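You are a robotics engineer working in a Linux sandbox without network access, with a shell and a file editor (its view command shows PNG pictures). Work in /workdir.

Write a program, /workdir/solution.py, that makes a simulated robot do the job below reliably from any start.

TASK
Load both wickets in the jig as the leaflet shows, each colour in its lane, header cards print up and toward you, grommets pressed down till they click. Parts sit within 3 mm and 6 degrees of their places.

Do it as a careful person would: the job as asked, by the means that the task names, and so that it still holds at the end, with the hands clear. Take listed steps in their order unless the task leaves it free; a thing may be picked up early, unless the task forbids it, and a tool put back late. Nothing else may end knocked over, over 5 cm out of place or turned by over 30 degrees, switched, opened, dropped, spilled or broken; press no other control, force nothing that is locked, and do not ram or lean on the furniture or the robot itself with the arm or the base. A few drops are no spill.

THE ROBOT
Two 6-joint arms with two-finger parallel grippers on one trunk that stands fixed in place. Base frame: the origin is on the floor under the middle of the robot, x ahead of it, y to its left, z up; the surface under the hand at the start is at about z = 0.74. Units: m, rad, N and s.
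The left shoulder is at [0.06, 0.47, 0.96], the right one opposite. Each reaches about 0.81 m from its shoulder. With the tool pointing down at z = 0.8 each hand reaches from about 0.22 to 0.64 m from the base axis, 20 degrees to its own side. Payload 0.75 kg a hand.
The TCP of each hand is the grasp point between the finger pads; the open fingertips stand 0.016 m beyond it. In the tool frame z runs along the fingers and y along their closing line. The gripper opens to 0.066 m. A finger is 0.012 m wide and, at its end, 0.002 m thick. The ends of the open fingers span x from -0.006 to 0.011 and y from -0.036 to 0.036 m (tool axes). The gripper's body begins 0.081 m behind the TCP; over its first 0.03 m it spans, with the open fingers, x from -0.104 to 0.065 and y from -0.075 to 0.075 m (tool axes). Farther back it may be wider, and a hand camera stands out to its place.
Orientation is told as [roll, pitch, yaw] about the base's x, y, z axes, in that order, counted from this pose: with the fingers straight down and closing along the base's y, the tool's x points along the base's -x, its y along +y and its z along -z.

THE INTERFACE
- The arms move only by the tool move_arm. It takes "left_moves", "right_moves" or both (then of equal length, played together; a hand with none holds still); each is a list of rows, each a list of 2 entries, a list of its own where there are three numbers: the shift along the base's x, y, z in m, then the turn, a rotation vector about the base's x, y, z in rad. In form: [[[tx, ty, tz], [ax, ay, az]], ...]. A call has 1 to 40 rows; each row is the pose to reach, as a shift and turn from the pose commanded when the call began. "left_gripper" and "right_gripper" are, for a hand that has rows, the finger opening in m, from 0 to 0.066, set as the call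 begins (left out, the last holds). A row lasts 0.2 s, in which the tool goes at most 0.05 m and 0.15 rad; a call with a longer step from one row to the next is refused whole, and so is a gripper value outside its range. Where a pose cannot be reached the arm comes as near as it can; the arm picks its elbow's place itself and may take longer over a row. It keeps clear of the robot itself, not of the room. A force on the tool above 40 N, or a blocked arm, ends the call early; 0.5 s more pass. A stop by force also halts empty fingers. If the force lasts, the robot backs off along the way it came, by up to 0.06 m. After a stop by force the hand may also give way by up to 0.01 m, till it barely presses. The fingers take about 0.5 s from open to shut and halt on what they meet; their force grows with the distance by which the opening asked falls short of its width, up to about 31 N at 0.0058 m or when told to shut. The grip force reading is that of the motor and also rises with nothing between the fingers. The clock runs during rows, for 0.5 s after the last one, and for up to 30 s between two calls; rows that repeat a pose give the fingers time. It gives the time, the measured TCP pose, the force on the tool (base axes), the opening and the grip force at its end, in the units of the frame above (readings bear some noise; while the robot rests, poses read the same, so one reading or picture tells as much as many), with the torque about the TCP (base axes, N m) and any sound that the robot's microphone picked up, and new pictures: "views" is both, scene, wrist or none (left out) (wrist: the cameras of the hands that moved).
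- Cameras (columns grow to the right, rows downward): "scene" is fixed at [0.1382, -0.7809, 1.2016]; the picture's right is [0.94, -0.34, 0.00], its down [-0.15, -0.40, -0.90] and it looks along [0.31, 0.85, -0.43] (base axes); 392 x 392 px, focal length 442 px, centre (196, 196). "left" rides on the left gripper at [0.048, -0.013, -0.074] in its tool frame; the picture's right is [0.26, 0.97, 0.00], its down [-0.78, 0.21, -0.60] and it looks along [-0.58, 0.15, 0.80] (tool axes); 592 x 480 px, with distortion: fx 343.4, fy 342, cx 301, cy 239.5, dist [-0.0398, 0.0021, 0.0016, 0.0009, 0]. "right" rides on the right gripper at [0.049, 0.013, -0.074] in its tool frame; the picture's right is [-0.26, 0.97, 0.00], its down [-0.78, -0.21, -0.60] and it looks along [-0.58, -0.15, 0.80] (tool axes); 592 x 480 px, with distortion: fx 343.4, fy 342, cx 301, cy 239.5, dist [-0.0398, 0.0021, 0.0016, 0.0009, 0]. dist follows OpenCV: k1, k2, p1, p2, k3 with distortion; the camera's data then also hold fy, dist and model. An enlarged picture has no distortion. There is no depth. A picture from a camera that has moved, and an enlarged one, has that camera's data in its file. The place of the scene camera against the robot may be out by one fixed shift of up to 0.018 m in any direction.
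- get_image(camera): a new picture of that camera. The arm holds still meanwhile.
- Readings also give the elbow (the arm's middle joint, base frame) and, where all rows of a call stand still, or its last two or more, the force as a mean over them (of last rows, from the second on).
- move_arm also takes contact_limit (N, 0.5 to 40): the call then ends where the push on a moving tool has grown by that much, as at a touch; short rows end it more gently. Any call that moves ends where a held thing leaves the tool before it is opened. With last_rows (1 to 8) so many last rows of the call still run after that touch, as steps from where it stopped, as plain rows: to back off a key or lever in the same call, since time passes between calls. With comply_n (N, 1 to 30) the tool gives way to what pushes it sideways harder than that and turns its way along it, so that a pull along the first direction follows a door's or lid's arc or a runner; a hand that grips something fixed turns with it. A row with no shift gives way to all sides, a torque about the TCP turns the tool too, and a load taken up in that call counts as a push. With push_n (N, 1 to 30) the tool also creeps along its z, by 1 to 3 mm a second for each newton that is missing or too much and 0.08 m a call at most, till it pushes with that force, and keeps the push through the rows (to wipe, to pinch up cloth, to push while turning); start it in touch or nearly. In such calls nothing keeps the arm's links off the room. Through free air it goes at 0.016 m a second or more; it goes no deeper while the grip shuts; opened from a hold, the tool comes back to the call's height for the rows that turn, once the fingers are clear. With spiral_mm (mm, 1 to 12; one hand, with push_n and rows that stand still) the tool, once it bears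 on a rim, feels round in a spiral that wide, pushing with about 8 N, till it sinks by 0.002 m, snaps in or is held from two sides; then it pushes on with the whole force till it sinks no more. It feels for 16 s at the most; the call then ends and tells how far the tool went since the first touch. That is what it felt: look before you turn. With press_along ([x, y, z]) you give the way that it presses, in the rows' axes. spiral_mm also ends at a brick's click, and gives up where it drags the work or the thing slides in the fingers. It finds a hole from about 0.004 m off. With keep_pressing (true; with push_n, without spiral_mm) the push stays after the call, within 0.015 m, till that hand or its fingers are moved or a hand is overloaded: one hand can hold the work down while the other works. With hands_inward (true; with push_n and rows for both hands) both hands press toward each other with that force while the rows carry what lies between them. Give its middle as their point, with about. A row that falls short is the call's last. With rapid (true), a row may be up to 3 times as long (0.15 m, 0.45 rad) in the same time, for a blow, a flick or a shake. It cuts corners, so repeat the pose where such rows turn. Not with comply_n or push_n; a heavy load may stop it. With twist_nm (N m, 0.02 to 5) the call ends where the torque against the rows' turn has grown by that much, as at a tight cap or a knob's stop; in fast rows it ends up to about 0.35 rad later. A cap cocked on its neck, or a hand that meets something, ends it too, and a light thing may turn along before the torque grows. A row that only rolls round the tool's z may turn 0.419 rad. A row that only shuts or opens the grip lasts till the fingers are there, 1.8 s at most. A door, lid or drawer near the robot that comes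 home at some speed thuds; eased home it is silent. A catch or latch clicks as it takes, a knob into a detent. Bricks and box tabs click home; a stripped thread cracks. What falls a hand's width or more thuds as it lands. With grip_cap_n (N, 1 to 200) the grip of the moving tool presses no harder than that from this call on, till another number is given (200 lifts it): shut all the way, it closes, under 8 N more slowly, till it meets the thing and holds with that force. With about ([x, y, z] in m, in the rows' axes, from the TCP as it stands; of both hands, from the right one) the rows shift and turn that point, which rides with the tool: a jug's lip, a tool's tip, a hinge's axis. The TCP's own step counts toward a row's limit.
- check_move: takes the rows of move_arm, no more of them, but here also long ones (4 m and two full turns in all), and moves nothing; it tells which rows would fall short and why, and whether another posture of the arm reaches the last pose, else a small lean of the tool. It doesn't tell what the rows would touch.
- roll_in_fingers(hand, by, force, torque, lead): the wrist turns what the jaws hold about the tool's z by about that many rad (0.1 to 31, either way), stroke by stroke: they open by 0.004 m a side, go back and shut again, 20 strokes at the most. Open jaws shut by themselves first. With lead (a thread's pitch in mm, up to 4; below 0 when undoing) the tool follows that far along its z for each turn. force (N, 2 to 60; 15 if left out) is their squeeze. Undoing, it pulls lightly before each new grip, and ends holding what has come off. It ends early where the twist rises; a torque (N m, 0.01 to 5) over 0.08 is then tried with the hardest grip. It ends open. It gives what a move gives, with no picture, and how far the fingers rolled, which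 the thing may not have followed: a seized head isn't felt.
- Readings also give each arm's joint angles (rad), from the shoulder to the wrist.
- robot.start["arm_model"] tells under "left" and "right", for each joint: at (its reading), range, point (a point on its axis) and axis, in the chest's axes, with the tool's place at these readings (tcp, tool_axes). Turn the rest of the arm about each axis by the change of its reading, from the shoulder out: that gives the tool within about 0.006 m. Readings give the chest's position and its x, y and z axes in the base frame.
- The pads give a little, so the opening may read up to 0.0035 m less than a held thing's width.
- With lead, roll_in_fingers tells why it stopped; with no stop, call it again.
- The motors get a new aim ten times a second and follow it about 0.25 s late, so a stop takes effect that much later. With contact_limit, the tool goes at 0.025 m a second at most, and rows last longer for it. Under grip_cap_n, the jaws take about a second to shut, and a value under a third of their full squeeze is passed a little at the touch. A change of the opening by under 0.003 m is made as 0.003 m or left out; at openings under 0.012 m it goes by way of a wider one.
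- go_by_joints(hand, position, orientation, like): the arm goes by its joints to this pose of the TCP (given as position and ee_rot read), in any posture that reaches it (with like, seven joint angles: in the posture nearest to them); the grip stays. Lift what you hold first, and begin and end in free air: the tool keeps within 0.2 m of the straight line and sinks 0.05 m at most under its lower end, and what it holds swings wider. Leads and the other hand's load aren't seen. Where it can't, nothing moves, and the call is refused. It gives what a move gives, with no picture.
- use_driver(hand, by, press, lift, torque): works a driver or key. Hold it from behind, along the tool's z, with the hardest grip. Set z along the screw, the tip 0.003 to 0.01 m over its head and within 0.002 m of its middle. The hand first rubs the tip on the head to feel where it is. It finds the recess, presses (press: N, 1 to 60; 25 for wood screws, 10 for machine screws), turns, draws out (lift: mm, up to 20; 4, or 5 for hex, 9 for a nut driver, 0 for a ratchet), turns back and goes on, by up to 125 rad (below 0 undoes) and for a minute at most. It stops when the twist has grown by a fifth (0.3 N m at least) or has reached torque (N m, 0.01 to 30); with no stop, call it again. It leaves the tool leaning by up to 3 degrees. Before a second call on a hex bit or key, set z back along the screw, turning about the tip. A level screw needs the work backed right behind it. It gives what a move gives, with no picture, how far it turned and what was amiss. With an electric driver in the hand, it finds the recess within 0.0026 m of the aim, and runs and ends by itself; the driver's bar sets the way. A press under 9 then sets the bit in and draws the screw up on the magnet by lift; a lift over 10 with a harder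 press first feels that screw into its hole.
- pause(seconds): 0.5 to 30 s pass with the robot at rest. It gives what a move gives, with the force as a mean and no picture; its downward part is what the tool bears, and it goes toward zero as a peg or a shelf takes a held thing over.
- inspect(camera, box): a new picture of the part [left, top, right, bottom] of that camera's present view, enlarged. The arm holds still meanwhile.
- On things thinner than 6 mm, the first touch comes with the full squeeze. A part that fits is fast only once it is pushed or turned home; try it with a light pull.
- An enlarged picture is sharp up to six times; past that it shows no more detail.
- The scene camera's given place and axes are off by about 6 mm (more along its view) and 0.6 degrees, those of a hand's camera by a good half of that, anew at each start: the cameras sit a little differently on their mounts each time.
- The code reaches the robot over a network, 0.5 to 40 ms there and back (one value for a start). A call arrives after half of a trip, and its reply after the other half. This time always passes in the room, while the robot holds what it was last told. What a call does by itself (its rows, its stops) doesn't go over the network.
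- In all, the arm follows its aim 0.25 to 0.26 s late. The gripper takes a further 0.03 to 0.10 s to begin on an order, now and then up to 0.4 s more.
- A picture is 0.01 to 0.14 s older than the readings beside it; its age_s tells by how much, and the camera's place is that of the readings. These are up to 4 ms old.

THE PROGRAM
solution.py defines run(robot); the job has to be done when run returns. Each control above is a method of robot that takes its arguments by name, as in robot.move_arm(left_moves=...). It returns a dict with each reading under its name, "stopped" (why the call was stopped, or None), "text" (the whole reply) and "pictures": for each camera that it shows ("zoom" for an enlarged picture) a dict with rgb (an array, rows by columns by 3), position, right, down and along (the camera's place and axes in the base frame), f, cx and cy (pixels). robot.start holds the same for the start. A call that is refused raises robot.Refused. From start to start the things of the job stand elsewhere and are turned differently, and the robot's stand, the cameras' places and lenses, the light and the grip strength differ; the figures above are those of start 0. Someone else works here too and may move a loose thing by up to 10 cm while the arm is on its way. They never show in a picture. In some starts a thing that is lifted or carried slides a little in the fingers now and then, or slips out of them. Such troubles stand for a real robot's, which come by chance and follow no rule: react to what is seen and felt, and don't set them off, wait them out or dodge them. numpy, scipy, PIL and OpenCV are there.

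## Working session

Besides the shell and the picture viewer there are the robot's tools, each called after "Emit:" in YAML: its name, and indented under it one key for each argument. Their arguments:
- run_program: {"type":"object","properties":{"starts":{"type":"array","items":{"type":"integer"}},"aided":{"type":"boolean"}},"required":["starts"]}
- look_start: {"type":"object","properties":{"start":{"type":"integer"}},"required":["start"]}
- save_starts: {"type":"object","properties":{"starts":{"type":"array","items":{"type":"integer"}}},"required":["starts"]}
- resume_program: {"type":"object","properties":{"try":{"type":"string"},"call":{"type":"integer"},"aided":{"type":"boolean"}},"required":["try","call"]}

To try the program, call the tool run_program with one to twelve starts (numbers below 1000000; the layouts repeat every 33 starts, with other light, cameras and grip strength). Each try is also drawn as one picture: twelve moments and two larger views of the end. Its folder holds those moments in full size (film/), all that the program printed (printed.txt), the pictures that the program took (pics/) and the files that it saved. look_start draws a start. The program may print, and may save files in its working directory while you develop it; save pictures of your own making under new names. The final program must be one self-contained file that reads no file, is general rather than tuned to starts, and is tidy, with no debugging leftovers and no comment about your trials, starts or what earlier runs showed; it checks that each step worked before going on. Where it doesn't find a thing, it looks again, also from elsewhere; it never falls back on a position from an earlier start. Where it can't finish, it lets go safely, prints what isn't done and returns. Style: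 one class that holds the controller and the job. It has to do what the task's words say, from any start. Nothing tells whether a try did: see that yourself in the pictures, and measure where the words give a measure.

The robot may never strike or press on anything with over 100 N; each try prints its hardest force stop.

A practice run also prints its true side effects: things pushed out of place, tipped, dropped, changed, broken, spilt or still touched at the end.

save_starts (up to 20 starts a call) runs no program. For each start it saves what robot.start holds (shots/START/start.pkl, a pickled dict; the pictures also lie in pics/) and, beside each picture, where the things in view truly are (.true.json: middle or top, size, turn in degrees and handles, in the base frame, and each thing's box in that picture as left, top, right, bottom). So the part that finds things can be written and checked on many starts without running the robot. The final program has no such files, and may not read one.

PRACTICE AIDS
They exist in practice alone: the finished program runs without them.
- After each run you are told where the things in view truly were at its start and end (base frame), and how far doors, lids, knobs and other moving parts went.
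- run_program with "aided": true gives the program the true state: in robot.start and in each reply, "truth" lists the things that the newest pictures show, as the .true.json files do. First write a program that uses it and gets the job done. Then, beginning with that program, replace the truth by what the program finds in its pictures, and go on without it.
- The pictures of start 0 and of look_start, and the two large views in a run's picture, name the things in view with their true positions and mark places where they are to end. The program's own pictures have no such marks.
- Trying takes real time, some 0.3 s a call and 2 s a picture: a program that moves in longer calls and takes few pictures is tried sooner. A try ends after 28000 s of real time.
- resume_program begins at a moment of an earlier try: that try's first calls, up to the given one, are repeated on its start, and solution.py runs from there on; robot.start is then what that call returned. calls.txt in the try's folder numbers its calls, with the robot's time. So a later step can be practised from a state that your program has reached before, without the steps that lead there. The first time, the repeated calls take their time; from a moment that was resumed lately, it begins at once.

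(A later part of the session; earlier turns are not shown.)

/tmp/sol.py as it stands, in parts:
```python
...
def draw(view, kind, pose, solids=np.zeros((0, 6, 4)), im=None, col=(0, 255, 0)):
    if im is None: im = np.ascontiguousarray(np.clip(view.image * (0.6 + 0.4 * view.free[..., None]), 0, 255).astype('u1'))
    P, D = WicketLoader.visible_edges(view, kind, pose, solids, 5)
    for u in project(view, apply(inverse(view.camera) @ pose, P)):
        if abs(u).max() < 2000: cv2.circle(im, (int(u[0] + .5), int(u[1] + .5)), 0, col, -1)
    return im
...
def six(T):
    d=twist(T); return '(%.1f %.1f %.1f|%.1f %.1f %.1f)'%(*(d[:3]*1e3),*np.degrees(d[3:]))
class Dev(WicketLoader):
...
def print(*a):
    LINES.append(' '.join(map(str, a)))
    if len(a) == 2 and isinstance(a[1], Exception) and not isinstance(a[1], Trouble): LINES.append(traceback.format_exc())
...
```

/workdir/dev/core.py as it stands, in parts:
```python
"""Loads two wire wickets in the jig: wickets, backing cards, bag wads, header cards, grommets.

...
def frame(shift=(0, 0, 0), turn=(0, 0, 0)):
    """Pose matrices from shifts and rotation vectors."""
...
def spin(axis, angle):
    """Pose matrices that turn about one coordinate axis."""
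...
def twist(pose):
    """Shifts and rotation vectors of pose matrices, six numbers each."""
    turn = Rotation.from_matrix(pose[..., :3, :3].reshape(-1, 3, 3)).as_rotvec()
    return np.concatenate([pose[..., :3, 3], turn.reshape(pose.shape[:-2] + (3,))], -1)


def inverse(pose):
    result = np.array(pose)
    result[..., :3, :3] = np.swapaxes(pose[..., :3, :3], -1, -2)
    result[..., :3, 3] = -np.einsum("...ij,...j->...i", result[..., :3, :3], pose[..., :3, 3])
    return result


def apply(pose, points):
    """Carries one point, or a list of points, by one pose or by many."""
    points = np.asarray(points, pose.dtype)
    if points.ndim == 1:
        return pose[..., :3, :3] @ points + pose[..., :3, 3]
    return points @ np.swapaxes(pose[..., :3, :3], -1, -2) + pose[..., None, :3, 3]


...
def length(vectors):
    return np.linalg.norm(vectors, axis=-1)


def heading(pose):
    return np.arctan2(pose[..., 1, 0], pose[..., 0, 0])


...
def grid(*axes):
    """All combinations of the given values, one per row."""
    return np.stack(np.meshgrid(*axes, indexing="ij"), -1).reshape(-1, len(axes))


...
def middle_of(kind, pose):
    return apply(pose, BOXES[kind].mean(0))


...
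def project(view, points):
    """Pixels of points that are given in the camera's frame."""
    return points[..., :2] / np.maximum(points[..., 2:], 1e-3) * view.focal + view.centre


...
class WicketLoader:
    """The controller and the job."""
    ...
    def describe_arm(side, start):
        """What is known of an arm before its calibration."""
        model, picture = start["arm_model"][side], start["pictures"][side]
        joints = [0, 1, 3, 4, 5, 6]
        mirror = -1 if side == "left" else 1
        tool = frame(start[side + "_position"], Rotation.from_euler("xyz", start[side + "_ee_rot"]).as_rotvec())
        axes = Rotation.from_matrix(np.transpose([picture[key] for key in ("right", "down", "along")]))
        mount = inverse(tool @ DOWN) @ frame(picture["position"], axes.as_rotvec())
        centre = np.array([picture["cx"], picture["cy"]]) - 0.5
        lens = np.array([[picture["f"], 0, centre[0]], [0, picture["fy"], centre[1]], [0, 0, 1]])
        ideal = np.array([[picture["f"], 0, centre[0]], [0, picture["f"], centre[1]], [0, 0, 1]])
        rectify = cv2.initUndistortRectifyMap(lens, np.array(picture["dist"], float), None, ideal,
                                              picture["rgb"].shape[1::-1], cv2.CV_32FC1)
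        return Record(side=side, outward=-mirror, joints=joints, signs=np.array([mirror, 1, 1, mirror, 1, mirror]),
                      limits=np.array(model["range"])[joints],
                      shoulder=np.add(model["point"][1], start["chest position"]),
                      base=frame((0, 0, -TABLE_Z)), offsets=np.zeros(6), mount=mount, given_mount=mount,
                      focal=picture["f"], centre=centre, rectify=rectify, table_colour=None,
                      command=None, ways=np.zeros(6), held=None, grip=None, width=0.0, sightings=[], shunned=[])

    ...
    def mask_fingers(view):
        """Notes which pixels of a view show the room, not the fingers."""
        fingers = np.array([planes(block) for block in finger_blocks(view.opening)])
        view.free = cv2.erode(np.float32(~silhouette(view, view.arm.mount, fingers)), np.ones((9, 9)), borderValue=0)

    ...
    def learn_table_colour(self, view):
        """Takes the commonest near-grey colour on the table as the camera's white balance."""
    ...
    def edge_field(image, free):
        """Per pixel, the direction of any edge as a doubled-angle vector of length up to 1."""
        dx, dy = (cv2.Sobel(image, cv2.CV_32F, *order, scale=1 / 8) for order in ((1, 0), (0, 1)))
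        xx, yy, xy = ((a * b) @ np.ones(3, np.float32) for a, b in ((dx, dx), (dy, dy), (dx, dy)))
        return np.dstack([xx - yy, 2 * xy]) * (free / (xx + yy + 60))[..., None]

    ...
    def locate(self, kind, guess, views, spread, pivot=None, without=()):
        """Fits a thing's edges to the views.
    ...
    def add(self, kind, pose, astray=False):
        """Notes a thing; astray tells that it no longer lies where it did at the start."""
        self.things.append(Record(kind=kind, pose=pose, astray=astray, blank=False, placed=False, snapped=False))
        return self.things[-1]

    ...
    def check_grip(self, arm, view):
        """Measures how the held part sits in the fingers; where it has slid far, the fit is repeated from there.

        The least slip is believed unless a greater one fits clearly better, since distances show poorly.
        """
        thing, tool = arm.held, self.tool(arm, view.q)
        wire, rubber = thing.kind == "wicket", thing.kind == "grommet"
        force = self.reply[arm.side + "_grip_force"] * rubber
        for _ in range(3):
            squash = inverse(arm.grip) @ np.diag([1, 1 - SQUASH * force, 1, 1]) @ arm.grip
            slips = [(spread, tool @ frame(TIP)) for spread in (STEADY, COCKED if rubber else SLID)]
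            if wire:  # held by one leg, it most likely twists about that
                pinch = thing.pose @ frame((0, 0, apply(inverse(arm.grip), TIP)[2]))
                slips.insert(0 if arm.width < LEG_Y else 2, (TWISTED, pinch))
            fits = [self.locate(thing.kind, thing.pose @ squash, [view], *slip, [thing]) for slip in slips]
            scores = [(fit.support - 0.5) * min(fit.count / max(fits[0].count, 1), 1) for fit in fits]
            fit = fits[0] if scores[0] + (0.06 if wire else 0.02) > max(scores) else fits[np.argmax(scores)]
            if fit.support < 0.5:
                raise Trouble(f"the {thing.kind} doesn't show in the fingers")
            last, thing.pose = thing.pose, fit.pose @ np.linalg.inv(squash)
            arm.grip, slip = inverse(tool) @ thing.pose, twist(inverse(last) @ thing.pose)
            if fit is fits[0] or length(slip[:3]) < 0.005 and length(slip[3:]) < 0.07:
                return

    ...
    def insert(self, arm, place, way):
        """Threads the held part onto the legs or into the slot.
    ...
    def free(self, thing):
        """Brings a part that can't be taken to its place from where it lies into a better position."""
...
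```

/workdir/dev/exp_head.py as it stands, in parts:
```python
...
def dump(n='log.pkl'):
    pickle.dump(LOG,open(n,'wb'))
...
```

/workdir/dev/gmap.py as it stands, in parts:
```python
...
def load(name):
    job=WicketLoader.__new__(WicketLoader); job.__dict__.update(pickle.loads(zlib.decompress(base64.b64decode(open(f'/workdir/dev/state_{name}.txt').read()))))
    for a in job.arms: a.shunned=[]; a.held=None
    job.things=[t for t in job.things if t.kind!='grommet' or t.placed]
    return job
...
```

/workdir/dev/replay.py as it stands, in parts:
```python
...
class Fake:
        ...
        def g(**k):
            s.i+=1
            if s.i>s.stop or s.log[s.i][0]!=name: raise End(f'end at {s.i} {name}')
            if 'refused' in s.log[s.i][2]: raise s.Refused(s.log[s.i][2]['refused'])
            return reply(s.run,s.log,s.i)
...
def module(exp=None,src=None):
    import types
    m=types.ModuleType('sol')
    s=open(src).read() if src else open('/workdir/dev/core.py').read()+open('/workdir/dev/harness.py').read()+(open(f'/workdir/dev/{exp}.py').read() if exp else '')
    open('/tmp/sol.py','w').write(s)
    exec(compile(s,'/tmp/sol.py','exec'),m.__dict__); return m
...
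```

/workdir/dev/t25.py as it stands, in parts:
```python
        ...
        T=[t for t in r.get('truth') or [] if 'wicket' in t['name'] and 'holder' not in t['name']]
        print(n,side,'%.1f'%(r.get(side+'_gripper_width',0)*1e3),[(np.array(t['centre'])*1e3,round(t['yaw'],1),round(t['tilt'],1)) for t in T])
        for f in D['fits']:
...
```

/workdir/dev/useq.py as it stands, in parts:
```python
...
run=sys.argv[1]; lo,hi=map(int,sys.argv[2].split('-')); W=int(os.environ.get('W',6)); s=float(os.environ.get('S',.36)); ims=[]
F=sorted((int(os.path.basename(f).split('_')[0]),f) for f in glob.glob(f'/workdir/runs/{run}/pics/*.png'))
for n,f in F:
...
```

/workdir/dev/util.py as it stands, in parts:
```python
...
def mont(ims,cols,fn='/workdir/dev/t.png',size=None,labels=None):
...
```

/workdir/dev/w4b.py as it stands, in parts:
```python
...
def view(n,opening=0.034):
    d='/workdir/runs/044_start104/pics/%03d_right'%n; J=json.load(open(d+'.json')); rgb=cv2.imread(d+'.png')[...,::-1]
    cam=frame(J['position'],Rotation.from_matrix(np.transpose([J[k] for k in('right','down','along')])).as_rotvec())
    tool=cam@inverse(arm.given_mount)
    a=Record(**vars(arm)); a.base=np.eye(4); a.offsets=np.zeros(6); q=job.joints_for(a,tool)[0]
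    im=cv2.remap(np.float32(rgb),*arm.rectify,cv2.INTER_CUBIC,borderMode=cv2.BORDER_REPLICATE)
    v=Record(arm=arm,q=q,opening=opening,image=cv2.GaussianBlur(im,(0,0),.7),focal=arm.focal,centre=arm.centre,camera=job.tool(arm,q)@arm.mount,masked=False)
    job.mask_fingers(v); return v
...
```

```bash
cd /workdir; cat dev/replay.py; cat dev/t13.py; nproc; free -g | head -2; ls runs/*/log.pkl | wc -l; for r in 040 045 050 055 060 065; do ls -d runs/${r}_* | head -1 | xargs -I{} sh -c 'echo {} $(ls {}/pics | wc -l)'; done
```

```text
import pickle, glob, sys, cv2, numpy as np
sys.path.insert(0,'/workdir/dev')
from util import mont
def rundir(run): return glob.glob(f'/workdir/runs/{run}')[0]
import functools, os
@functools.cache
def loadlog(run): return pickle.load(open(rundir(run)+'/log.pkl','rb'))
@functools.cache
def names(run):
    files=sorted({int(os.path.basename(f).split('_')[0]) for f in glob.glob(rundir(run)+'/pics/*.png')})
    ns=[i for i,l in enumerate(loadlog(run)['log']) if l[2].get('pictures')]
    assert len(ns)==len(files),(len(ns),len(files))
    return dict(zip(ns,files))
def picture(run,n,cam):
    return cv2.imread(f'{rundir(run)}/pics/{names(run)[n]:03d}_{cam}.png')[:,:,::-1].copy()
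def reply(run,log,n):
    r=dict(log[n][2]); r['pictures']={k:dict(p,rgb=picture(run,n,k)) for k,p in r.get('pictures',{}).items()}; return r
class End(BaseException): pass
class Fake:
    offline=True
    class Refused(Exception): pass
    def __init__(s,run,stop=None):
        s.run=run; s.log=loadlog(run)['log']; s.i=0; s.start=reply(run,s.log,0); s.stop=stop or len(s.log)-1
    def __getattr__(s,name):
        def g(**k):
            s.i+=1
            if s.i>s.stop or s.log[s.i][0]!=name: raise End(f'end at {s.i} {name}')
            if 'refused' in s.log[s.i][2]: raise s.Refused(s.log[s.i][2]['refused'])
            return reply(s.run,s.log,s.i)
        return g
def module(exp=None,src=None):
    import types
    m=types.ModuleType('sol')
    s=open(src).read() if src else open('/workdir/dev/core.py').read()+open('/workdir/dev/harness.py').read()+(open(f'/workdir/dev/{exp}.py').read() if exp else '')
    open('/tmp/sol.py','w').write(s)
    exec(compile(s,'/tmp/sol.py','exec'),m.__dict__); return m
def showfits(m,run,idx,cols=3,size=None,crop=None,fn='/workdir/dev/t.png',guess=False):
    D=loadlog(run); st=reply(run,D['log'],0); arms={s:m.WicketLoader.describe_arm(s,st) for s in m.SIDES}; ims=[];lab=[]
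    for i in idx:
        f=D['fits'][i]
        for n,side,cam,focal,centre in f['views'][-2:]:
            im=cv2.remap(picture(run,n,side),*arms[side].rectify,cv2.INTER_CUBIC); v=m.Record(camera=cam,focal=focal,centre=centre)
            z=1
            if crop:
                c=m.project(v,m.apply(m.inverse(cam)@f['pose'],crop[1] if len(crop)>1 else m.BOXES[f['kind']].mean(0))); z=400/crop[0]
                M=np.array([[z,0,200-z*c[0]],[0,z,200-z*c[1]]]); im=cv2.warpAffine(im,M,(400,400),flags=cv2.INTER_CUBIC); v.focal=focal*z; v.centre=centre*z+M[:,2]
            if guess: m.draw(v,f['kind'],f['guess'],im=im,col=(255,255,0))
            ims.append(m.draw(v,f['kind'],f['pose'],im=im)); lab.append('#%d [%d] %s %.2f'%(i,n,f['kind'],f['support']))
    mont(ims,cols,fn=fn,size=size,labels=lab)
import sys,json; sys.path.insert(0,'/workdir/dev')
from replay import *
m=module(); J=json.load(open('/workdir/dev/jigs.json'))
def setup(run,k):
    D=loadlog(run); e=D['extra'][k]; job=m.WicketLoader(m.Record(start=reply(run,D['log'],0),Refused=KeyError))
    for a,d in zip(job.arms,e['arms']): vars(a).update(d)
    job.things=[m.Record(**t) for t in e['things']]; job.places=[m.Record(kind=k,pose=p,thing=None) for k,p in e['places']]; views=[]
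    for n,side,q,opening in e['views']:
        arm=job.arms[side=='right']; im=cv2.remap(picture(run,n,side).astype('f4'),*arm.rectify,cv2.INTER_CUBIC,borderMode=cv2.BORDER_REPLICATE)
        v=m.Record(arm=arm,q=q,n=n,opening=opening,image=cv2.GaussianBlur(im,(0,0),.7),focal=arm.focal,centre=arm.centre,camera=job.tool(arm,q)@arm.mount); job.mask_fingers(v); job.mask_known(v); views.append(v)
    return job,e,views
if __name__=='__main__':
  ims=[]
  for s,c in((5,(.538,-.187,.742)),(10,(.366,.002,.768)),(11,(.568,-.031,.781)),(12,(.643,.074,.742))):
    job,e,views=setup(f'034_start{s}',0); p=np.subtract(c,(*J[str(s)],.74)); print(s,(e['area']*1e3).round().tolist(),(p*1e3).round())
    for v in views:
        u=m.project(v,m.apply(m.inverse(v.camera),p)); z=1.5
        ims.append(cv2.warpAffine(np.clip(v.image*(.6+.4*v.free[...,None]),0,255).astype('u1'),np.array([[z,0,150-z*u[0]],[0,z,130-z*u[1]]]),(300,260),flags=cv2.INTER_CUBIC))
  mont(ims,3,fn='/workdir/dev/t.png')
2
               total        used        free      shared  buff/cache   available
Mem:               3           0           3           0           0           3
143
runs/040_start23 2
runs/045_start104 294
runs/050_start46 456
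runs/055_start49 110
runs/060_start134 480
runs/065_start1 312
```

```bash
cd /workdir; cat > dev/w1.py <<'E'
# dataset of held-wicket views with truth
import sys,json; sys.path.insert(0,'/workdir/dev')
from replay import *
m=module(); out=[]
for path in sorted(glob.glob('/workdir/runs/*/log.pkl')):
    run=path.split('/')[-2]
    if int(run[:3])<30: continue
    try: D=pickle.load(open(path,'rb')); fits=D['fits'] or []
    except Exception as e: continue
    L=D['log']
    if not L[0][2].get('truth'): continue
    files=sorted({int(os.path.basename(f).split('_')[0]) for f in glob.glob(f'/workdir/runs/{run}/pics/*.png')})
    ns=[i for i,l in enumerate(L) if l[2].get('pictures')]
    if len(files)!=len(ns): continue
    N=dict(zip(ns,files))
    mounts={f['views'][0][1]:m.inverse(f['pose'])@f['views'][0][2] for f in fits if f['kind']=='fingers'}
    if len(mounts)<2: continue
    seen=set()
    for f in fits:
        n,side,cam,focal,centre=f['views'][-1]
        if f['kind']!='wicket' or len(f['views'])!=1 or n in seen: continue
        r=L[n][2]; op=r[side+'_gripper_width']
        if not (0.030<op<0.037 and r[side+'_grip_force']>15): continue
        seen.add(n)
        k=n
        while L[k][1].get(side+'_gripper')!=0: k-=1
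        w0=L[k][2][side+'_gripper_width']
        T=[t for t in r.get('truth') or [] if t['name']=='wire wicket']
        if not T: continue
        t=min(T,key=lambda t:np.linalg.norm(np.subtract(t['centre'],r[side+'_position'])))
        if np.linalg.norm(np.subtract(t['centre'],r[side+'_position']))>0.05 or f['guess'][2,2]<0.9: continue
        same=[g for g in fits if g['kind']=='wicket' and g['views'][-1][0]==n]
        out.append(dict(run=run,n=n,file=N[n],side=side,cam=cam,focal=focal,centre=centre,mount=mounts[side],guess=f['guess'],op=op,w0=w0,yaw=t['yaw']+90,tilt=t['tilt'],c=t['centre'],grasp=k,
                        fits=[(g['pose'],g['support']) for g in same],start=L[0][2]))
pickle.dump(out,open('/workdir/dev/wset.pkl','wb')); print(len(out),len({d['run'] for d in out}))
w=lambda a:(a+90)%180-90
first={}
for d in out:
    d['dg']=w(d['yaw']-np.degrees(m.heading(d['guess'])))
import collections
by=collections.defaultdict(list)
for d in out: by[round((d['w0']-d['op'])*1e3/0.35)].append(d['dg'])
for k in sorted(by): print(k,len(by[k]),np.percentile(np.abs(by[k]),[10,50,90,100]).round(1))
for d in out:
    if abs(d['dg'])>3: print(d['run'],d['n'],'%.1f %.1f'%(d['w0']*1e3,d['op']*1e3),'dg %.1f tilt %d'%(d['dg'],d['tilt']),[ '%.1f/%.2f'%(w(np.degrees(m.heading(p)-m.heading(d['guess']))),s) for p,s in d['fits']])
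E
python dev/w1.py
```

```text
453 99
0 396 [ 0.   0.2  1.3 12. ]
1 29 [ 1.   5.4  9.1 11.3]
2 22 [ 2.7  6.2 10.  10.1]
3 6 [ 6.  10.  10.7 11.1]
033_start2 165 34.3 34.3 dg -6.4 tilt 0 ['-1.0/0.86']
033_start2 168 34.3 34.3 dg -5.8 tilt 2 ['-0.3/0.90']
033_start2 201 34.3 34.3 dg -5.6 tilt 1 ['-0.2/0.85']
033_start2 206 34.3 34.3 dg -5.1 tilt 1 ['-0.3/0.84']
033_start2 233 34.3 34.3 dg -5.2 tilt 1 ['-0.2/0.80']
033_start2 238 34.3 34.3 dg -4.9 tilt 1 ['3.3/0.89']
033_start2 260 34.3 34.3 dg -9.1 tilt 2 ['2.5/0.78']
033_start2 265 34.3 34.3 dg -10.8 tilt 2 ['-0.4/0.84']
033_start2 287 34.3 34.3 dg -10.5 tilt 3 ['1.0/0.89']
033_start2 292 34.3 34.3 dg -12.0 tilt 2 ['-2.1/0.85']
033_start2 314 34.3 34.3 dg -10.0 tilt 2 ['0.7/0.77']
033_start2 319 34.3 34.3 dg -10.7 tilt 2 ['-2.0/0.78']
033_start2 344 34.3 34.3 dg -9.2 tilt 2 ['1.6/0.79']
033_start2 349 34.3 34.3 dg -10.8 tilt 1 ['-0.0/0.84']
033_start2 372 34.3 34.1 dg -11.3 tilt 1 ['-2.0/0.83']
033_start2 377 34.3 34.1 dg -9.1 tilt 1 ['0.1/0.86']
033_start2 404 34.3 34.1 dg -9.0 tilt 2 ['-0.1/0.82']
033_start2 410 34.3 34.1 dg -9.3 tilt 2 ['-0.7/0.58', '-0.9/0.57']
033_start6 95 34.5 34.1 dg 8.9 tilt 0 ['0.9/0.85']
033_start6 119 34.5 34.1 dg 7.9 tilt 1 ['0.4/0.88']
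033_start6 124 34.5 34.1 dg 7.2 tilt 1 ['0.5/0.90']
033_start6 146 34.5 34.1 dg 8.0 tilt 1 ['0.8/0.85']
033_start6 151 34.5 34.1 dg 6.9 tilt 0 ['0.7/0.88']
033_start6 180 34.5 34.1 dg 7.1 tilt 1 ['0.2/0.88']
033_start6 185 34.5 34.1 dg 7.1 tilt 0 ['0.6/0.85']
033_start6 206 34.5 33.9 dg 7.0 tilt 1 ['0.5/0.88']
033_start6 211 34.5 33.9 dg 6.3 tilt 1 ['0.4/0.89']
033_start6 223 34.5 33.9 dg 6.2 tilt 1 ['0.3/0.91']
033_start6 228 34.5 33.9 dg 6.1 tilt 1 ['0.5/0.87']
033_start6 244 34.5 33.9 dg 6.0 tilt 1 ['0.2/0.90']
033_start6 249 34.5 33.9 dg 5.4 tilt 1 ['0.3/0.91']
033_start6 272 34.5 33.9 dg 6.2 tilt 2 ['0.3/0.92']
033_start6 277 34.5 33.9 dg 5.6 tilt 1 ['0.3/0.91']
033_start6 303 34.5 33.7 dg 6.2 tilt 1 ['0.5/0.91']
033_start6 308 34.5 33.7 dg 5.2 tilt 1 ['0.6/0.89']
034_start10 91 34.6 34.3 dg 7.8 tilt 0 ['0.7/0.80', '4.1/0.86']
034_start10 95 34.6 34.3 dg 3.8 tilt 1 ['0.1/0.87', '3.9/0.88']
034_start10 120 34.6 34.3 dg 3.5 tilt 2 ['1.0/0.90', '7.0/0.91']
035_start10 93 34.6 34.3 dg 9.1 tilt 0 ['0.7/0.78', '5.4/0.91']
035_start10 108 34.6 34.3 dg 3.4 tilt 0 ['0.0/0.92', '2.5/0.97']
035_start12 100 34.8 34.0 dg 8.8 tilt 0 ['0.9/0.83', '5.8/0.89']
035_start12 120 34.8 34.0 dg 4.0 tilt 1 ['0.0/0.86', '2.4/0.89']
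035_start15 148 34.7 34.0 dg 9.2 tilt 1 ['0.7/0.84', '7.9/0.89']
036_start24 90 34.6 34.6 dg -4.9 tilt 0 ['-0.2/0.81', '-3.8/0.88']
036_start32 122 34.5 34.0 dg -10.1 tilt 0 ['-0.4/0.85', '-6.2/0.88']
036_start32 146 34.5 34.0 dg -5.4 tilt 2 ['0.2/0.94', '0.2/0.90']
036_start32 151 34.5 34.0 dg -5.0 tilt 1 ['-1.1/0.85', '-3.5/0.89']
045_start105 97 34.6 34.6 dg -6.2 tilt 0 ['-0.6/0.85', '-4.4/0.93']
050_start53 194 34.6 34.6 dg -3.0 tilt 0 ['-0.6/0.88', '-3.1/0.87', '-1.3/0.89']
050_start58 124 34.6 34.6 dg -6.1 tilt 1 ['-0.8/0.89', '-4.5/0.90', '-4.9/0.90']
050_start58 142 34.6 34.6 dg -5.0 tilt 0 ['-0.2/0.88', '-3.9/0.94', '-3.2/0.97', '-3.7/0.96', '-4.1/0.94', '-3.8/0.94']
058_start118 159 34.7 34.7 dg -3.1 tilt 0 ['-0.4/0.88', '-3.2/0.88', '-2.7/0.86']
058_start119 204 34.7 34.7 dg -3.7 tilt 0 ['0.1/0.75', '-3.1/0.84', '-2.7/0.84']
066_start12 99 34.8 34.4 dg 4.7 tilt 0 ['0.5/0.87', '5.2/0.90', '5.6/0.89']
066_start12 121 34.8 34.4 dg 4.5 tilt 2 ['0.6/0.86', '3.9/0.90', '3.7/0.90']
066_start12 126 34.8 34.4 dg 4.0 tilt 0 ['1.0/0.85', '3.8/0.88', '3.6/0.87']
066_start12 162 34.8 33.7 dg 9.9 tilt 5 ['0.2/0.84', '9.3/0.91', '7.2/0.88', '9.6/0.92', '9.9/0.91', '9.9/0.92']
066_start15 205 34.7 34.0 dg 10.0 tilt 4 ['0.4/0.84', '8.1/0.90', '8.6/0.81']
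066_start15 210 34.7 34.0 dg 10.0 tilt 1 ['0.0/0.85', '4.8/0.85', '5.9/0.80']
066_start15 232 34.7 34.0 dg 10.0 tilt 0 ['-0.2/0.91', '7.9/0.84', '0.1/0.85']
066_start15 237 34.7 34.0 dg 10.1 tilt 0 ['0.5/0.79', '1.1/0.79', '3.9/0.83']
066_start15 265 34.7 34.0 dg 9.8 tilt 1 ['-0.1/0.88', '4.7/0.84', '-2.8/0.92']
066_start15 270 34.7 33.7 dg 10.0 tilt 0 ['0.4/0.83', '0.7/0.84', '0.3/0.80']
066_start15 290 34.7 33.7 dg 10.3 tilt 1 ['-0.1/0.87', '3.8/0.90', '0.9/0.82']
066_start15 295 34.7 33.7 dg 11.1 tilt 1 ['0.7/0.77', '6.6/0.84', '5.1/0.84', '6.7/0.86', '10.3/0.90', '6.7/0.86']
066_start15 323 34.7 33.7 dg 6.2 tilt 1 ['0.1/0.94', '2.8/0.95', '2.4/0.92']
066_start15 328 34.7 33.7 dg 5.9 tilt 0 ['0.9/0.82', '5.2/0.91', '2.3/0.84', '5.3/0.91', '5.3/0.91', '5.3/0.91']
```

```bash
cd /workdir; cat > dev/w2.py <<'E'
import sys,json; sys.path.insert(0,'/workdir/dev')
from replay import *
m=module(); S=pickle.load(open('/workdir/dev/wset.pkl','rb')); w=lambda a:(a+90)%180-90
_c={}
def make(d):
    if d['run'] not in _c:
        _c.clear(); st=dict(d['start']); st['pictures']={k:dict(p,rgb=np.zeros((480,592,3))) for k,p in st['pictures'].items()}
        _c[d['run']]=m.WicketLoader(m.Record(start=st,Refused=KeyError))
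    job=_c[d['run']]; arm=job.arms[d['side']=='right']; arm.mount=d['mount']; arm.held=m.Record(kind='wicket',pose=d['guess'])
    im=cv2.imread(f"/workdir/runs/{d['run']}/pics/{d['file']:03d}_{d['side']}.png")[:,:,::-1]
    im=cv2.remap(im.astype('f4'),*arm.rectify,cv2.INTER_CUBIC,borderMode=cv2.BORDER_REPLICATE)
    v=m.Record(arm=arm,q=None,opening=d['op'],image=cv2.GaussianBlur(im,(0,0),.7),focal=d['focal'],centre=d['centre'],camera=d['cam'],masked=False); job.mask_fingers(v)
    return job,arm,v
def show(d,v,poses,z=3):
    c=m.project(v,m.apply(m.inverse(v.camera)@poses[0],(0,0,0.035))); M=np.array([[z,0,250-z*c[0]],[0,z,280-z*c[1]]])
    im=cv2.warpAffine(np.clip(v.image*(.6+.4*v.free[...,None]),0,255).astype('u1'),M,(500,760),flags=cv2.INTER_CUBIC); u=m.Record(camera=v.camera,focal=v.focal*z,centre=v.centre*z+M[:,2])
    for p,col in zip(poses,((0,255,0),(255,0,0),(255,255,0))): m.draw(u,'wicket',p,im=im,col=col)
    return im
if __name__=='__main__':
    ims=[];lab=[]
    for key in sys.argv[1:]:
        run,n=key.split(':'); d=[d for d in S if d['run']==run and d['n']==int(n)][0]; job,arm,v=make(d)
        p=d['fits'][1][0]; pin=p@m.frame((0,0,0.05)); t=pin@m.spin(2,np.radians(w(d['yaw']-np.degrees(m.heading(p)))))@m.inverse(pin)@p
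        ims.append(show(d,v,[p,t])); lab.append(key)
    mont(ims,3,fn='/workdir/dev/t.png',labels=lab)
E
python dev/w2.py 066_start15:210 066_start15:237 035_start10:93
```

```text
(no output)
```

View /workdir/dev/t.png

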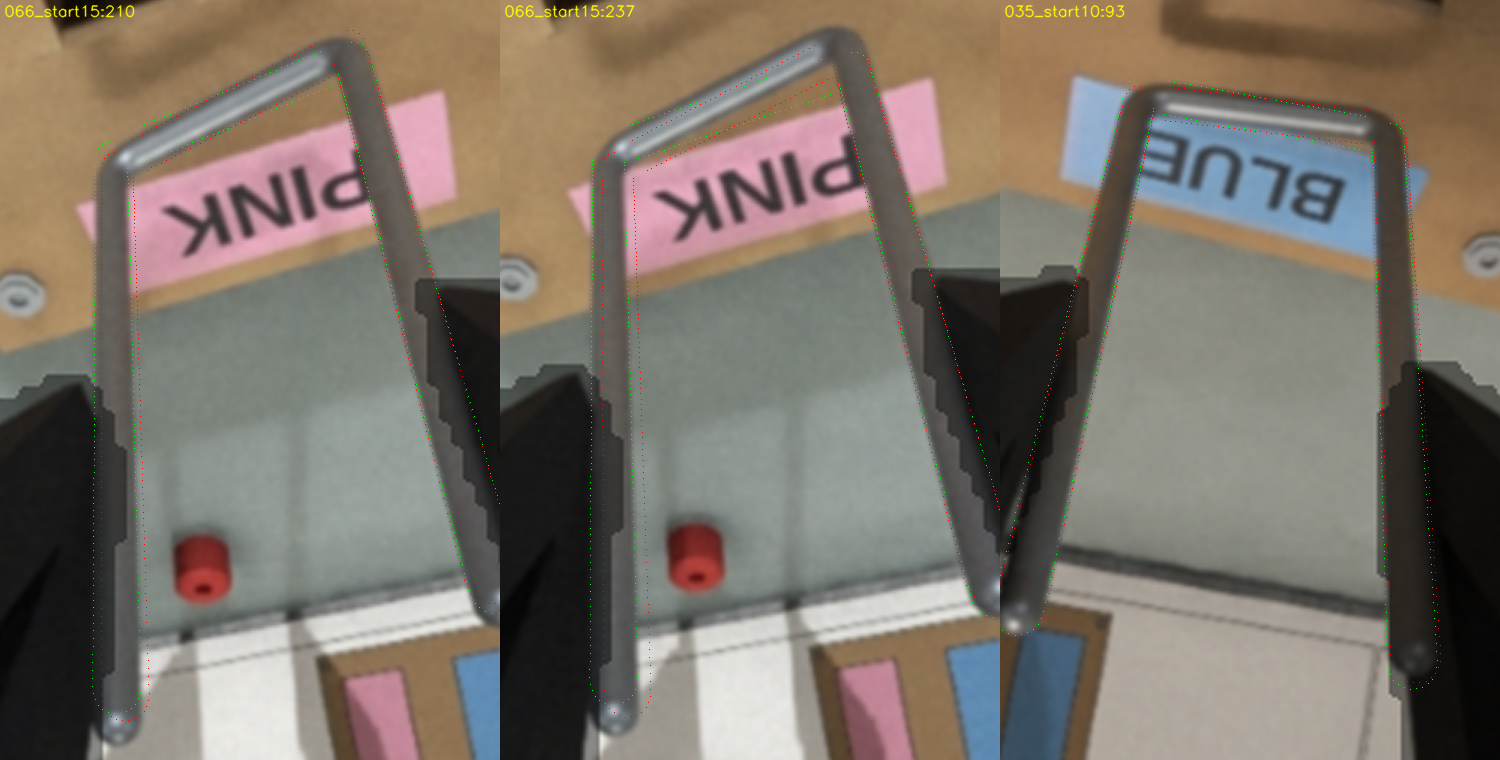

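```bash
cd /workdir; cat > dev/w3.py <<'E'
import sys; sys.path.insert(0,'/workdir/dev')
from w2 import *
import time
def prep(d):
    job,arm,v=make(d); tool=d['cam']@m.inverse(d['mount']); job.tool=lambda a,q=None:tool
    arm.grip=m.inverse(tool)@d['guess']; arm.width=d['w0']; arm.opening=d['op']; job.reply={d['side']+'_grip_force':25}
    return job,arm,v
def err(d,p):
    c=m.middle_of('wicket',p); dc=np.subtract(d['c'],c)[:2]; dc-=[0.48 if dc[0]<0.505 else 0.53, round(dc[1]/.05)*.05]
    return w(np.degrees(m.heading(p))-d['yaw']), *(-dc*1e3)
tw=[d for d in S if abs(w(d['yaw']-np.degrees(m.heading(d['guess']))))>3]
rest=[d for d in S if abs(w(d['yaw']-np.degrees(m.heading(d['guess']))))<=3]
def evaluate(fn,sets=None,verbose=False):
    for name,T in sets or (('twisted',tw),('steady',rest[::4])):
        E=[];t=time.time()
        for d in T:
            job,arm,v=prep(d)
            try: fn(job,arm,v); e=err(d,arm.held.pose)
            except m.Trouble: e=(99,0,0)
            E.append(e)
            if verbose and abs(e[0])>2.5: print('   ',d['run'],d['n'],'%.1f %.1f'%(d['w0']*1e3,d['op']*1e3),'dg %.1f'%w(d['yaw']-np.degrees(m.heading(d['guess']))),np.round(e,1))
        E=np.abs(E); print(name,len(T),'yaw 50/75/90/max',np.percentile(E[:,0],[50,75,90,100]).round(1),'>2.5: %d'%(E[:,0]>2.5).sum(),'x',np.percentile(E[:,1],[50,75,90,100]).round(1),'%.1fs'%((time.time()-t)/len(T)),flush=True)
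if __name__=='__main__': evaluate(lambda job,arm,v:job.check_grip(arm,v),verbose=True)
E
python dev/w3.py
```

```text
    033_start2 260 34.3 34.3 dg -9.1 [ 9.  -1.  -1.3]
    033_start2 265 34.3 34.3 dg -10.8 [10.2  6.3 -1.3]
    033_start2 287 34.3 34.3 dg -10.5 [11.1 -3.6 -0.8]
    033_start2 292 34.3 34.3 dg -12.0 [11.1  7.2  0.6]
    033_start2 314 34.3 34.3 dg -10.0 [10.3 -2.7 -1.5]
    033_start2 344 34.3 34.3 dg -9.2 [ 8.9  0.1 -0.9]
    033_start2 372 34.3 34.1 dg -11.3 [10.3 -6.9 -1.8]
    033_start2 377 34.3 34.1 dg -9.1 [ 9.3 -2.6 -1.7]
    033_start2 404 34.3 34.1 dg -9.0 [ 8.8 -2.9 -3.5]
    033_start6 180 34.5 34.1 dg 7.1 [-7.  -0.9  0.6]
    033_start6 206 34.5 33.9 dg 7.0 [-6.4 -0.8  0.6]
    033_start6 244 34.5 33.9 dg 6.0 [-5.4 -0.5 -0. ]
    033_start6 272 34.5 33.9 dg 6.2 [-5.7 -0.   0.4]
    033_start6 303 34.5 33.7 dg 6.2 [-3.4  0.   0.2]
    034_start10 91 34.6 34.3 dg 7.8 [-7.  -0.3 -0.9]
    034_start10 95 34.6 34.3 dg 3.8 [-3.7 -0.9  0.4]
    034_start10 120 34.6 34.3 dg 3.5 [-2.5 -0.2 -0.4]
    035_start10 93 34.6 34.3 dg 9.1 [-3.3 -0.5 -0.5]
    035_start10 108 34.6 34.3 dg 3.4 [-3.6 -0.  -0.3]
    035_start12 100 34.8 34.0 dg 8.8 [-2.6  1.4  1.3]
    035_start12 120 34.8 34.0 dg 4.0 [-3.9  1.9  0.8]
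    035_start15 148 34.7 34.0 dg 9.2 [-8.5  2.5 -0.1]
    036_start24 90 34.6 34.6 dg -4.9 [ 4.7  1.2 -0.2]
    036_start32 122 34.5 34.0 dg -10.1 [9.7 3.  0.2]
    036_start32 146 34.5 34.0 dg -5.4 [5.3 2.1 0.1]
    036_start32 151 34.5 34.0 dg -5.0 [4.  2.1 0.9]
    045_start105 97 34.6 34.6 dg -6.2 [5.6 1.5 0. ]
    050_start58 124 34.6 34.6 dg -6.1 [ 5.5  1.1 -0.3]
    050_start58 142 34.6 34.6 dg -5.0 [ 4.9  1.3 -0.6]
    058_start118 159 34.7 34.7 dg -3.1 [ 2.7 -1.2  0.7]
    058_start119 204 34.7 34.7 dg -3.7 [ 3.9 -0.4  0.6]
    066_start12 99 34.8 34.4 dg 4.7 [-4.2  1.   1.8]
    066_start12 121 34.8 34.4 dg 4.5 [-4.   0.9  1.1]
    066_start12 126 34.8 34.4 dg 4.0 [-3.1  1.2  1.5]
    066_start12 162 34.8 33.7 dg 9.9 [-9.8  1.8  1.4]
    066_start15 205 34.7 34.0 dg 10.0 [-9.6  3.3  0. ]
    066_start15 210 34.7 34.0 dg 10.0 [-9.9  2.8  0.3]
    066_start15 232 34.7 34.0 dg 10.0 [-10.    3.2   0.4]
    066_start15 237 34.7 34.0 dg 10.1 [-10.    3.5   0.1]
    066_start15 265 34.7 34.0 dg 9.8 [-9.8  3.   0.7]
    066_start15 270 34.7 33.7 dg 10.0 [-9.7  3.1 -0.4]
    066_start15 290 34.7 33.7 dg 10.3 [-10.5   3.9  -0.4]
    066_start15 323 34.7 33.7 dg 6.2 [-5.9  1.9 -0.3]
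twisted 67 yaw 50/75/90/max [ 3.9  8.9 10.  11.1] >2.5: 43 x [0.8 2.1 3.2 7.2] 0.2s
    050_start53 191 34.6 34.6 dg -0.2 [ 3.3 -0.4 -0.2]
steady 97 yaw 50/75/90/max [0.3 0.5 0.9 3.3] >2.5: 1 x [0.3 0.5 0.7 1.7] 0.2s
```

```bash
cd /workdir; cat > dev/w4.py <<'E'
import sys; sys.path.insert(0,'/workdir/dev')
from w3 import *
frame,apply,inverse=m.frame,m.apply,m.inverse
def variant(handicap=0.06,drop=None,thin=False,TW=(0.0015,0.0005,0.0004,0.012,0.04,0.12),legs=(0,),scan=False,verbose=False):
    def f(job,arm,v):
        thing,tool=arm.held,job.tool(arm)
        if thin: v.masked=True; arm.held=None
        for _ in range(3):
            slips=[(s,tool@frame(m.TIP)) for s in (m.STEADY,m.SLID)]
            z=apply(inverse(arm.grip),m.TIP)[2]
            slips+=[(TW,thing.pose@frame((0,y,z))) for y in legs]
            fits=[job.locate('wicket',thing.pose,[v],*slip,[thing]) for slip in slips]
            scores=[(fit.support-.5)*min(fit.count/max(fits[0].count,1),1) for fit in fits]
            if verbose: print([('%.1f'%w(np.degrees(m.heading(x.pose))),'%.2f'%x.support,'%.2f'%x.colour) for x in fits])
            h=drop if drop is not None and arm.opening<arm.width-.0002 else handicap
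            fit=fits[0] if scores[0]+h>max(scores) else fits[np.argmax(scores)]
            last,thing.pose=thing.pose,fit.pose
            arm.grip,slip=inverse(tool)@thing.pose,m.twist(inverse(last)@thing.pose)
            if fit is fits[0] or m.length(slip[:3])<.005 and m.length(slip[3:])<.07: break
        arm.held=thing
    return f
if __name__=='__main__':
  for name,k in dict(wide={},legs=dict(legs=(-.016,.016),TW=(0.0007,0.0005,0.0004,0.012,0.04,0.12)),thin=dict(thin=True),thinlegs=dict(thin=True,legs=(-.016,.016),TW=(0.0007,0.0005,0.0004,0.012,0.04,0.12)),
                     thinlegs3=dict(handicap=.03,thin=True,legs=(-.016,.016),TW=(0.0007,0.0005,0.0004,0.012,0.04,0.12))).items():
    print('==',name); evaluate(variant(**k))
E
python dev/w4.py
```

```text
== wide
twisted 67 yaw 50/75/90/max [ 3.1  7.8 10.  11.1] >2.5: 39 x [0.7 1.9 3.1 7.2] 0.2s
steady 97 yaw 50/75/90/max [0.3 0.5 0.9 3.3] >2.5: 1 x [0.3 0.5 0.7 1.7] 0.2s
== legs
twisted 67 yaw 50/75/90/max [ 3.4  6.7  9.7 11.2] >2.5: 39 x [0.8 1.7 3.  7.3] 0.3s
steady 97 yaw 50/75/90/max [0.3 0.5 0.9 3.3] >2.5: 1 x [0.3 0.5 0.7 1.7] 0.2s
== thin
twisted 67 yaw 50/75/90/max [ 4.9  9.2 10.2 11.2] >2.5: 50 x [0.9 2.7 3.1 7.3] 0.3s
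steady 97 yaw 50/75/90/max [0.3 0.5 0.9 2.5] >2.5: 0 x [0.3 0.5 0.7 1.6] 0.2s
== thinlegs
twisted 67 yaw 50/75/90/max [ 4.1  8.6 10.2 11.2] >2.5: 46 x [0.9 2.1 3.1 7.4] 0.4s
steady 97 yaw 50/75/90/max [0.3 0.5 0.9 2.5] >2.5: 0 x [0.3 0.5 0.7 1.6] 0.3s
== thinlegs3
twisted 67 yaw 50/75/90/max [ 3.5  8.2 10.  11.2] >2.5: 40 x [0.7 2.  3.1 7.4] 0.4s
steady 97 yaw 50/75/90/max [0.3 0.6 1.  3.3] >2.5: 2 x [0.3 0.5 0.7 1.6] 0.3s
```

```bash
cd /workdir; cat > dev/w5.py <<'E'
import sys; sys.path.insert(0,'/workdir/dev')
from w2 import *
T={}
for run in sorted({d['run'] for d in S}):
    D=pickle.load(open(f'/workdir/runs/{run}/log.pkl','rb')); L=D['log']
    files=sorted({int(os.path.basename(f).split('_')[0]) for f in glob.glob(f'/workdir/runs/{run}/pics/*.png')}); N=dict(zip([i for i,l in enumerate(L) if l[2].get('pictures')],files))
    for f in D['fits']:
        if f['kind']=='fingers':
            n,side,cam,focal,centre=f['views'][0]; d=[d for d in S if d['run']==run][0]
            job,arm,v=make(dict(d,side=side,file=N[n],cam=cam,mount=m.inverse(f['pose'])@cam,op=.066,focal=focal,centre=centre))
            arm.base=m.frame(np.append((f['pose'][:3,3]-L[n][2][side+'_position'])[:2],-.74)); job.learn_table_colour(v); T[run,side]=arm.table_colour
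for d in S: d['table']=T[d['run'],d['side']]
pickle.dump(S,open('/workdir/dev/wset.pkl','wb'))
E
python dev/w5.py; sed -i "s/arm.mount=d\['mount'\];/arm.mount=d['mount']; arm.table_colour=d.get('table');/" dev/w2.py
cat > dev/w6.py <<'E'
import sys; sys.path.insert(0,'/workdir/dev')
from w3 import *
ims=[];lab=[]
for d in tw[::4][:16]:
    job,arm,v=prep(d); r,g,b=cv2.split(np.log(np.maximum(v.image,0)+4)-arm.table_colour); c=np.hypot(r-g-.06,b-g-.04)
    u=m.project(v,m.apply(m.inverse(v.camera)@d['guess'],(0,0,0.01))); M=np.array([[1,0,90-u[0]],[0,1,80-u[1]]])
    ims.append(np.hstack([cv2.warpAffine(x,M,(180,160)) for x in (np.clip(v.image,0,255).astype('u1'),np.dstack([np.clip(255*(1-c/.35),0,255).astype('u1')]*3))])); lab.append('%s:%d'%(d['run'],d['n']))
mont(ims,4,fn='/workdir/dev/t.png',labels=lab)
E
python dev/w6.py
```

```text
(no output)
```

View /workdir/dev/t.png

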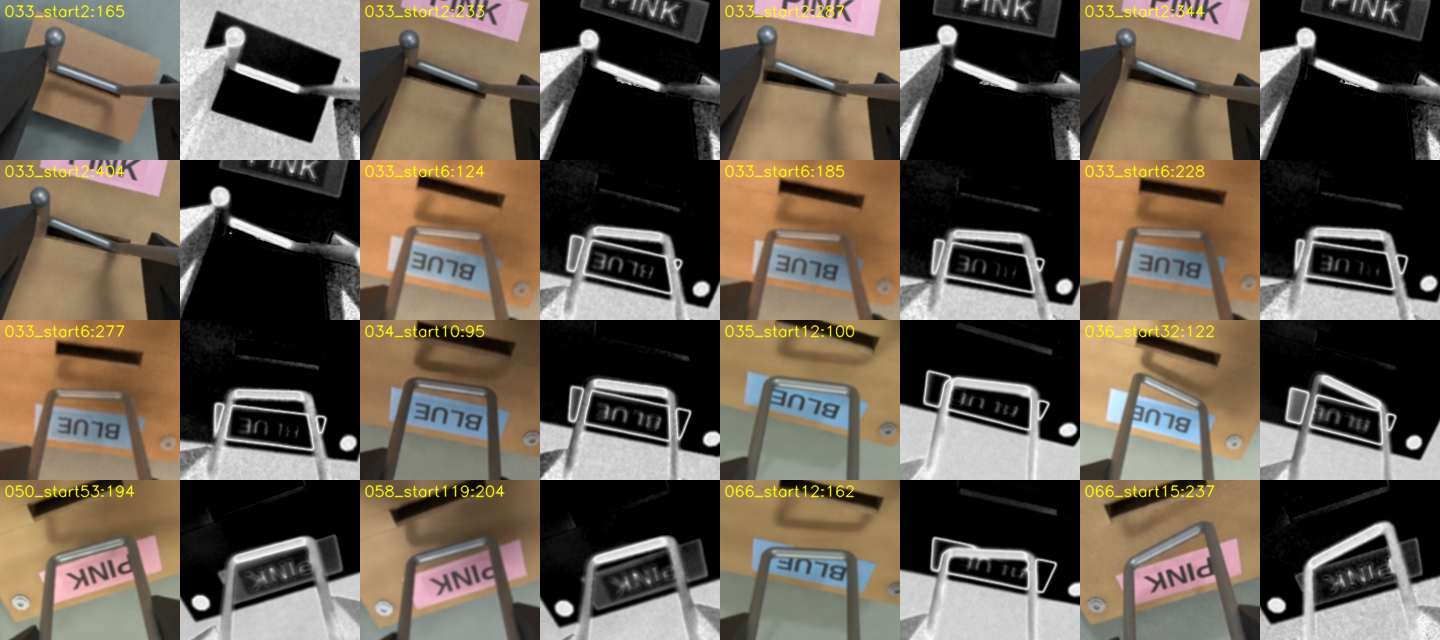

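```bash
cd /workdir; cat > dev/w7.py <<'E'
import sys; sys.path.insert(0,'/workdir/dev')
from w4 import *
W=m.WicketLoader; base=W.clues
def patch(edge=0,col=True,scale=.35,opening=5):
    def clues(self,view,kind,pose,solids):
        clue=base(self,view,kind,pose,solids)
        r,g,b=cv2.split(np.log(np.maximum(view.image,0)+4)-view.arm.table_colour)
        grey=cv2.morphologyEx(np.clip(1-np.hypot(r-g-.06,b-g-.04)/scale,0,1),cv2.MORPH_OPEN,np.ones((opening,opening)))
        if col:
            clue.colour=(2*grey-1)*clue.free; clue.face=m.grid([0],np.linspace(-.014,.014,15),[m.LEG_RADIUS])
        if edge:
            im=clue.view.image; clue.view.image=np.dstack([im[...,0],im[...,2],edge*grey]); clue.field=self.edge_field(clue.view.image,clue.free)
        return clue
    W.clues=clues
if __name__=='__main__':
  for p in (dict(),dict(edge=100),dict(edge=100,col=False)):
    patch(**p)
    for name,k in dict(wide={},legs3=dict(handicap=.03,legs=(-.016,.016),TW=(0.0007,0.0005,0.0004,0.012,0.04,0.12))).items():
        print('==',p,name); evaluate(variant(**k))
E
python dev/w7.py
```

```text
== {} wide
twisted 67 yaw 50/75/90/max [1.8 4.2 5.5 9.4] >2.5: 31 x [0.5 1.  1.8 2.8] 0.3s
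steady 97 yaw 50/75/90/max [0.3 0.5 0.9 2.5] >2.5: 0 x [0.3 0.5 0.7 1.7] 0.2s
== {} legs3
twisted 67 yaw 50/75/90/max [0.9 3.5 5.3 9.4] >2.5: 26 x [0.5 1.1 1.9 4.7] 0.4s
steady 97 yaw 50/75/90/max [0.3 0.5 1.  3.3] >2.5: 1 x [0.3 0.5 0.7 1.7] 0.2s
== {'edge': 100} wide
twisted 67 yaw 50/75/90/max [0.6 3.8 5.3 9.2] >2.5: 25 x [0.5 0.9 1.9 2.8] 0.3s
steady 97 yaw 50/75/90/max [0.3 0.6 1.  2.6] >2.5: 1 x [0.3 0.5 0.7 1.5] 0.2s
== {'edge': 100} legs3
twisted 67 yaw 50/75/90/max [0.7 2.6 4.1 9.1] >2.5: 20 x [0.4 0.9 1.3 2.9] 0.4s
steady 97 yaw 50/75/90/max [0.3 0.6 0.9 2.6] >2.5: 1 x [0.3 0.5 0.7 1.5] 0.3s
== {'edge': 100, 'col': False} wide
twisted 67 yaw 50/75/90/max [ 0.7  2.5  5.1 11.2] >2.5: 17 x [0.4 1.  2.1 3.6] 0.3s
steady 97 yaw 50/75/90/max [0.3 0.6 1.  2.6] >2.5: 1 x [0.3 0.5 0.7 1.5] 0.2s
== {'edge': 100, 'col': False} legs3
twisted 67 yaw 50/75/90/max [ 0.6  1.8  3.1 10.5] >2.5: 11 x [0.4 0.8 1.3 3.5] 0.4s
steady 97 yaw 50/75/90/max [0.3 0.6 1.1 2.7] >2.5: 2 x [0.3 0.5 0.7 1.5] 0.3s
```

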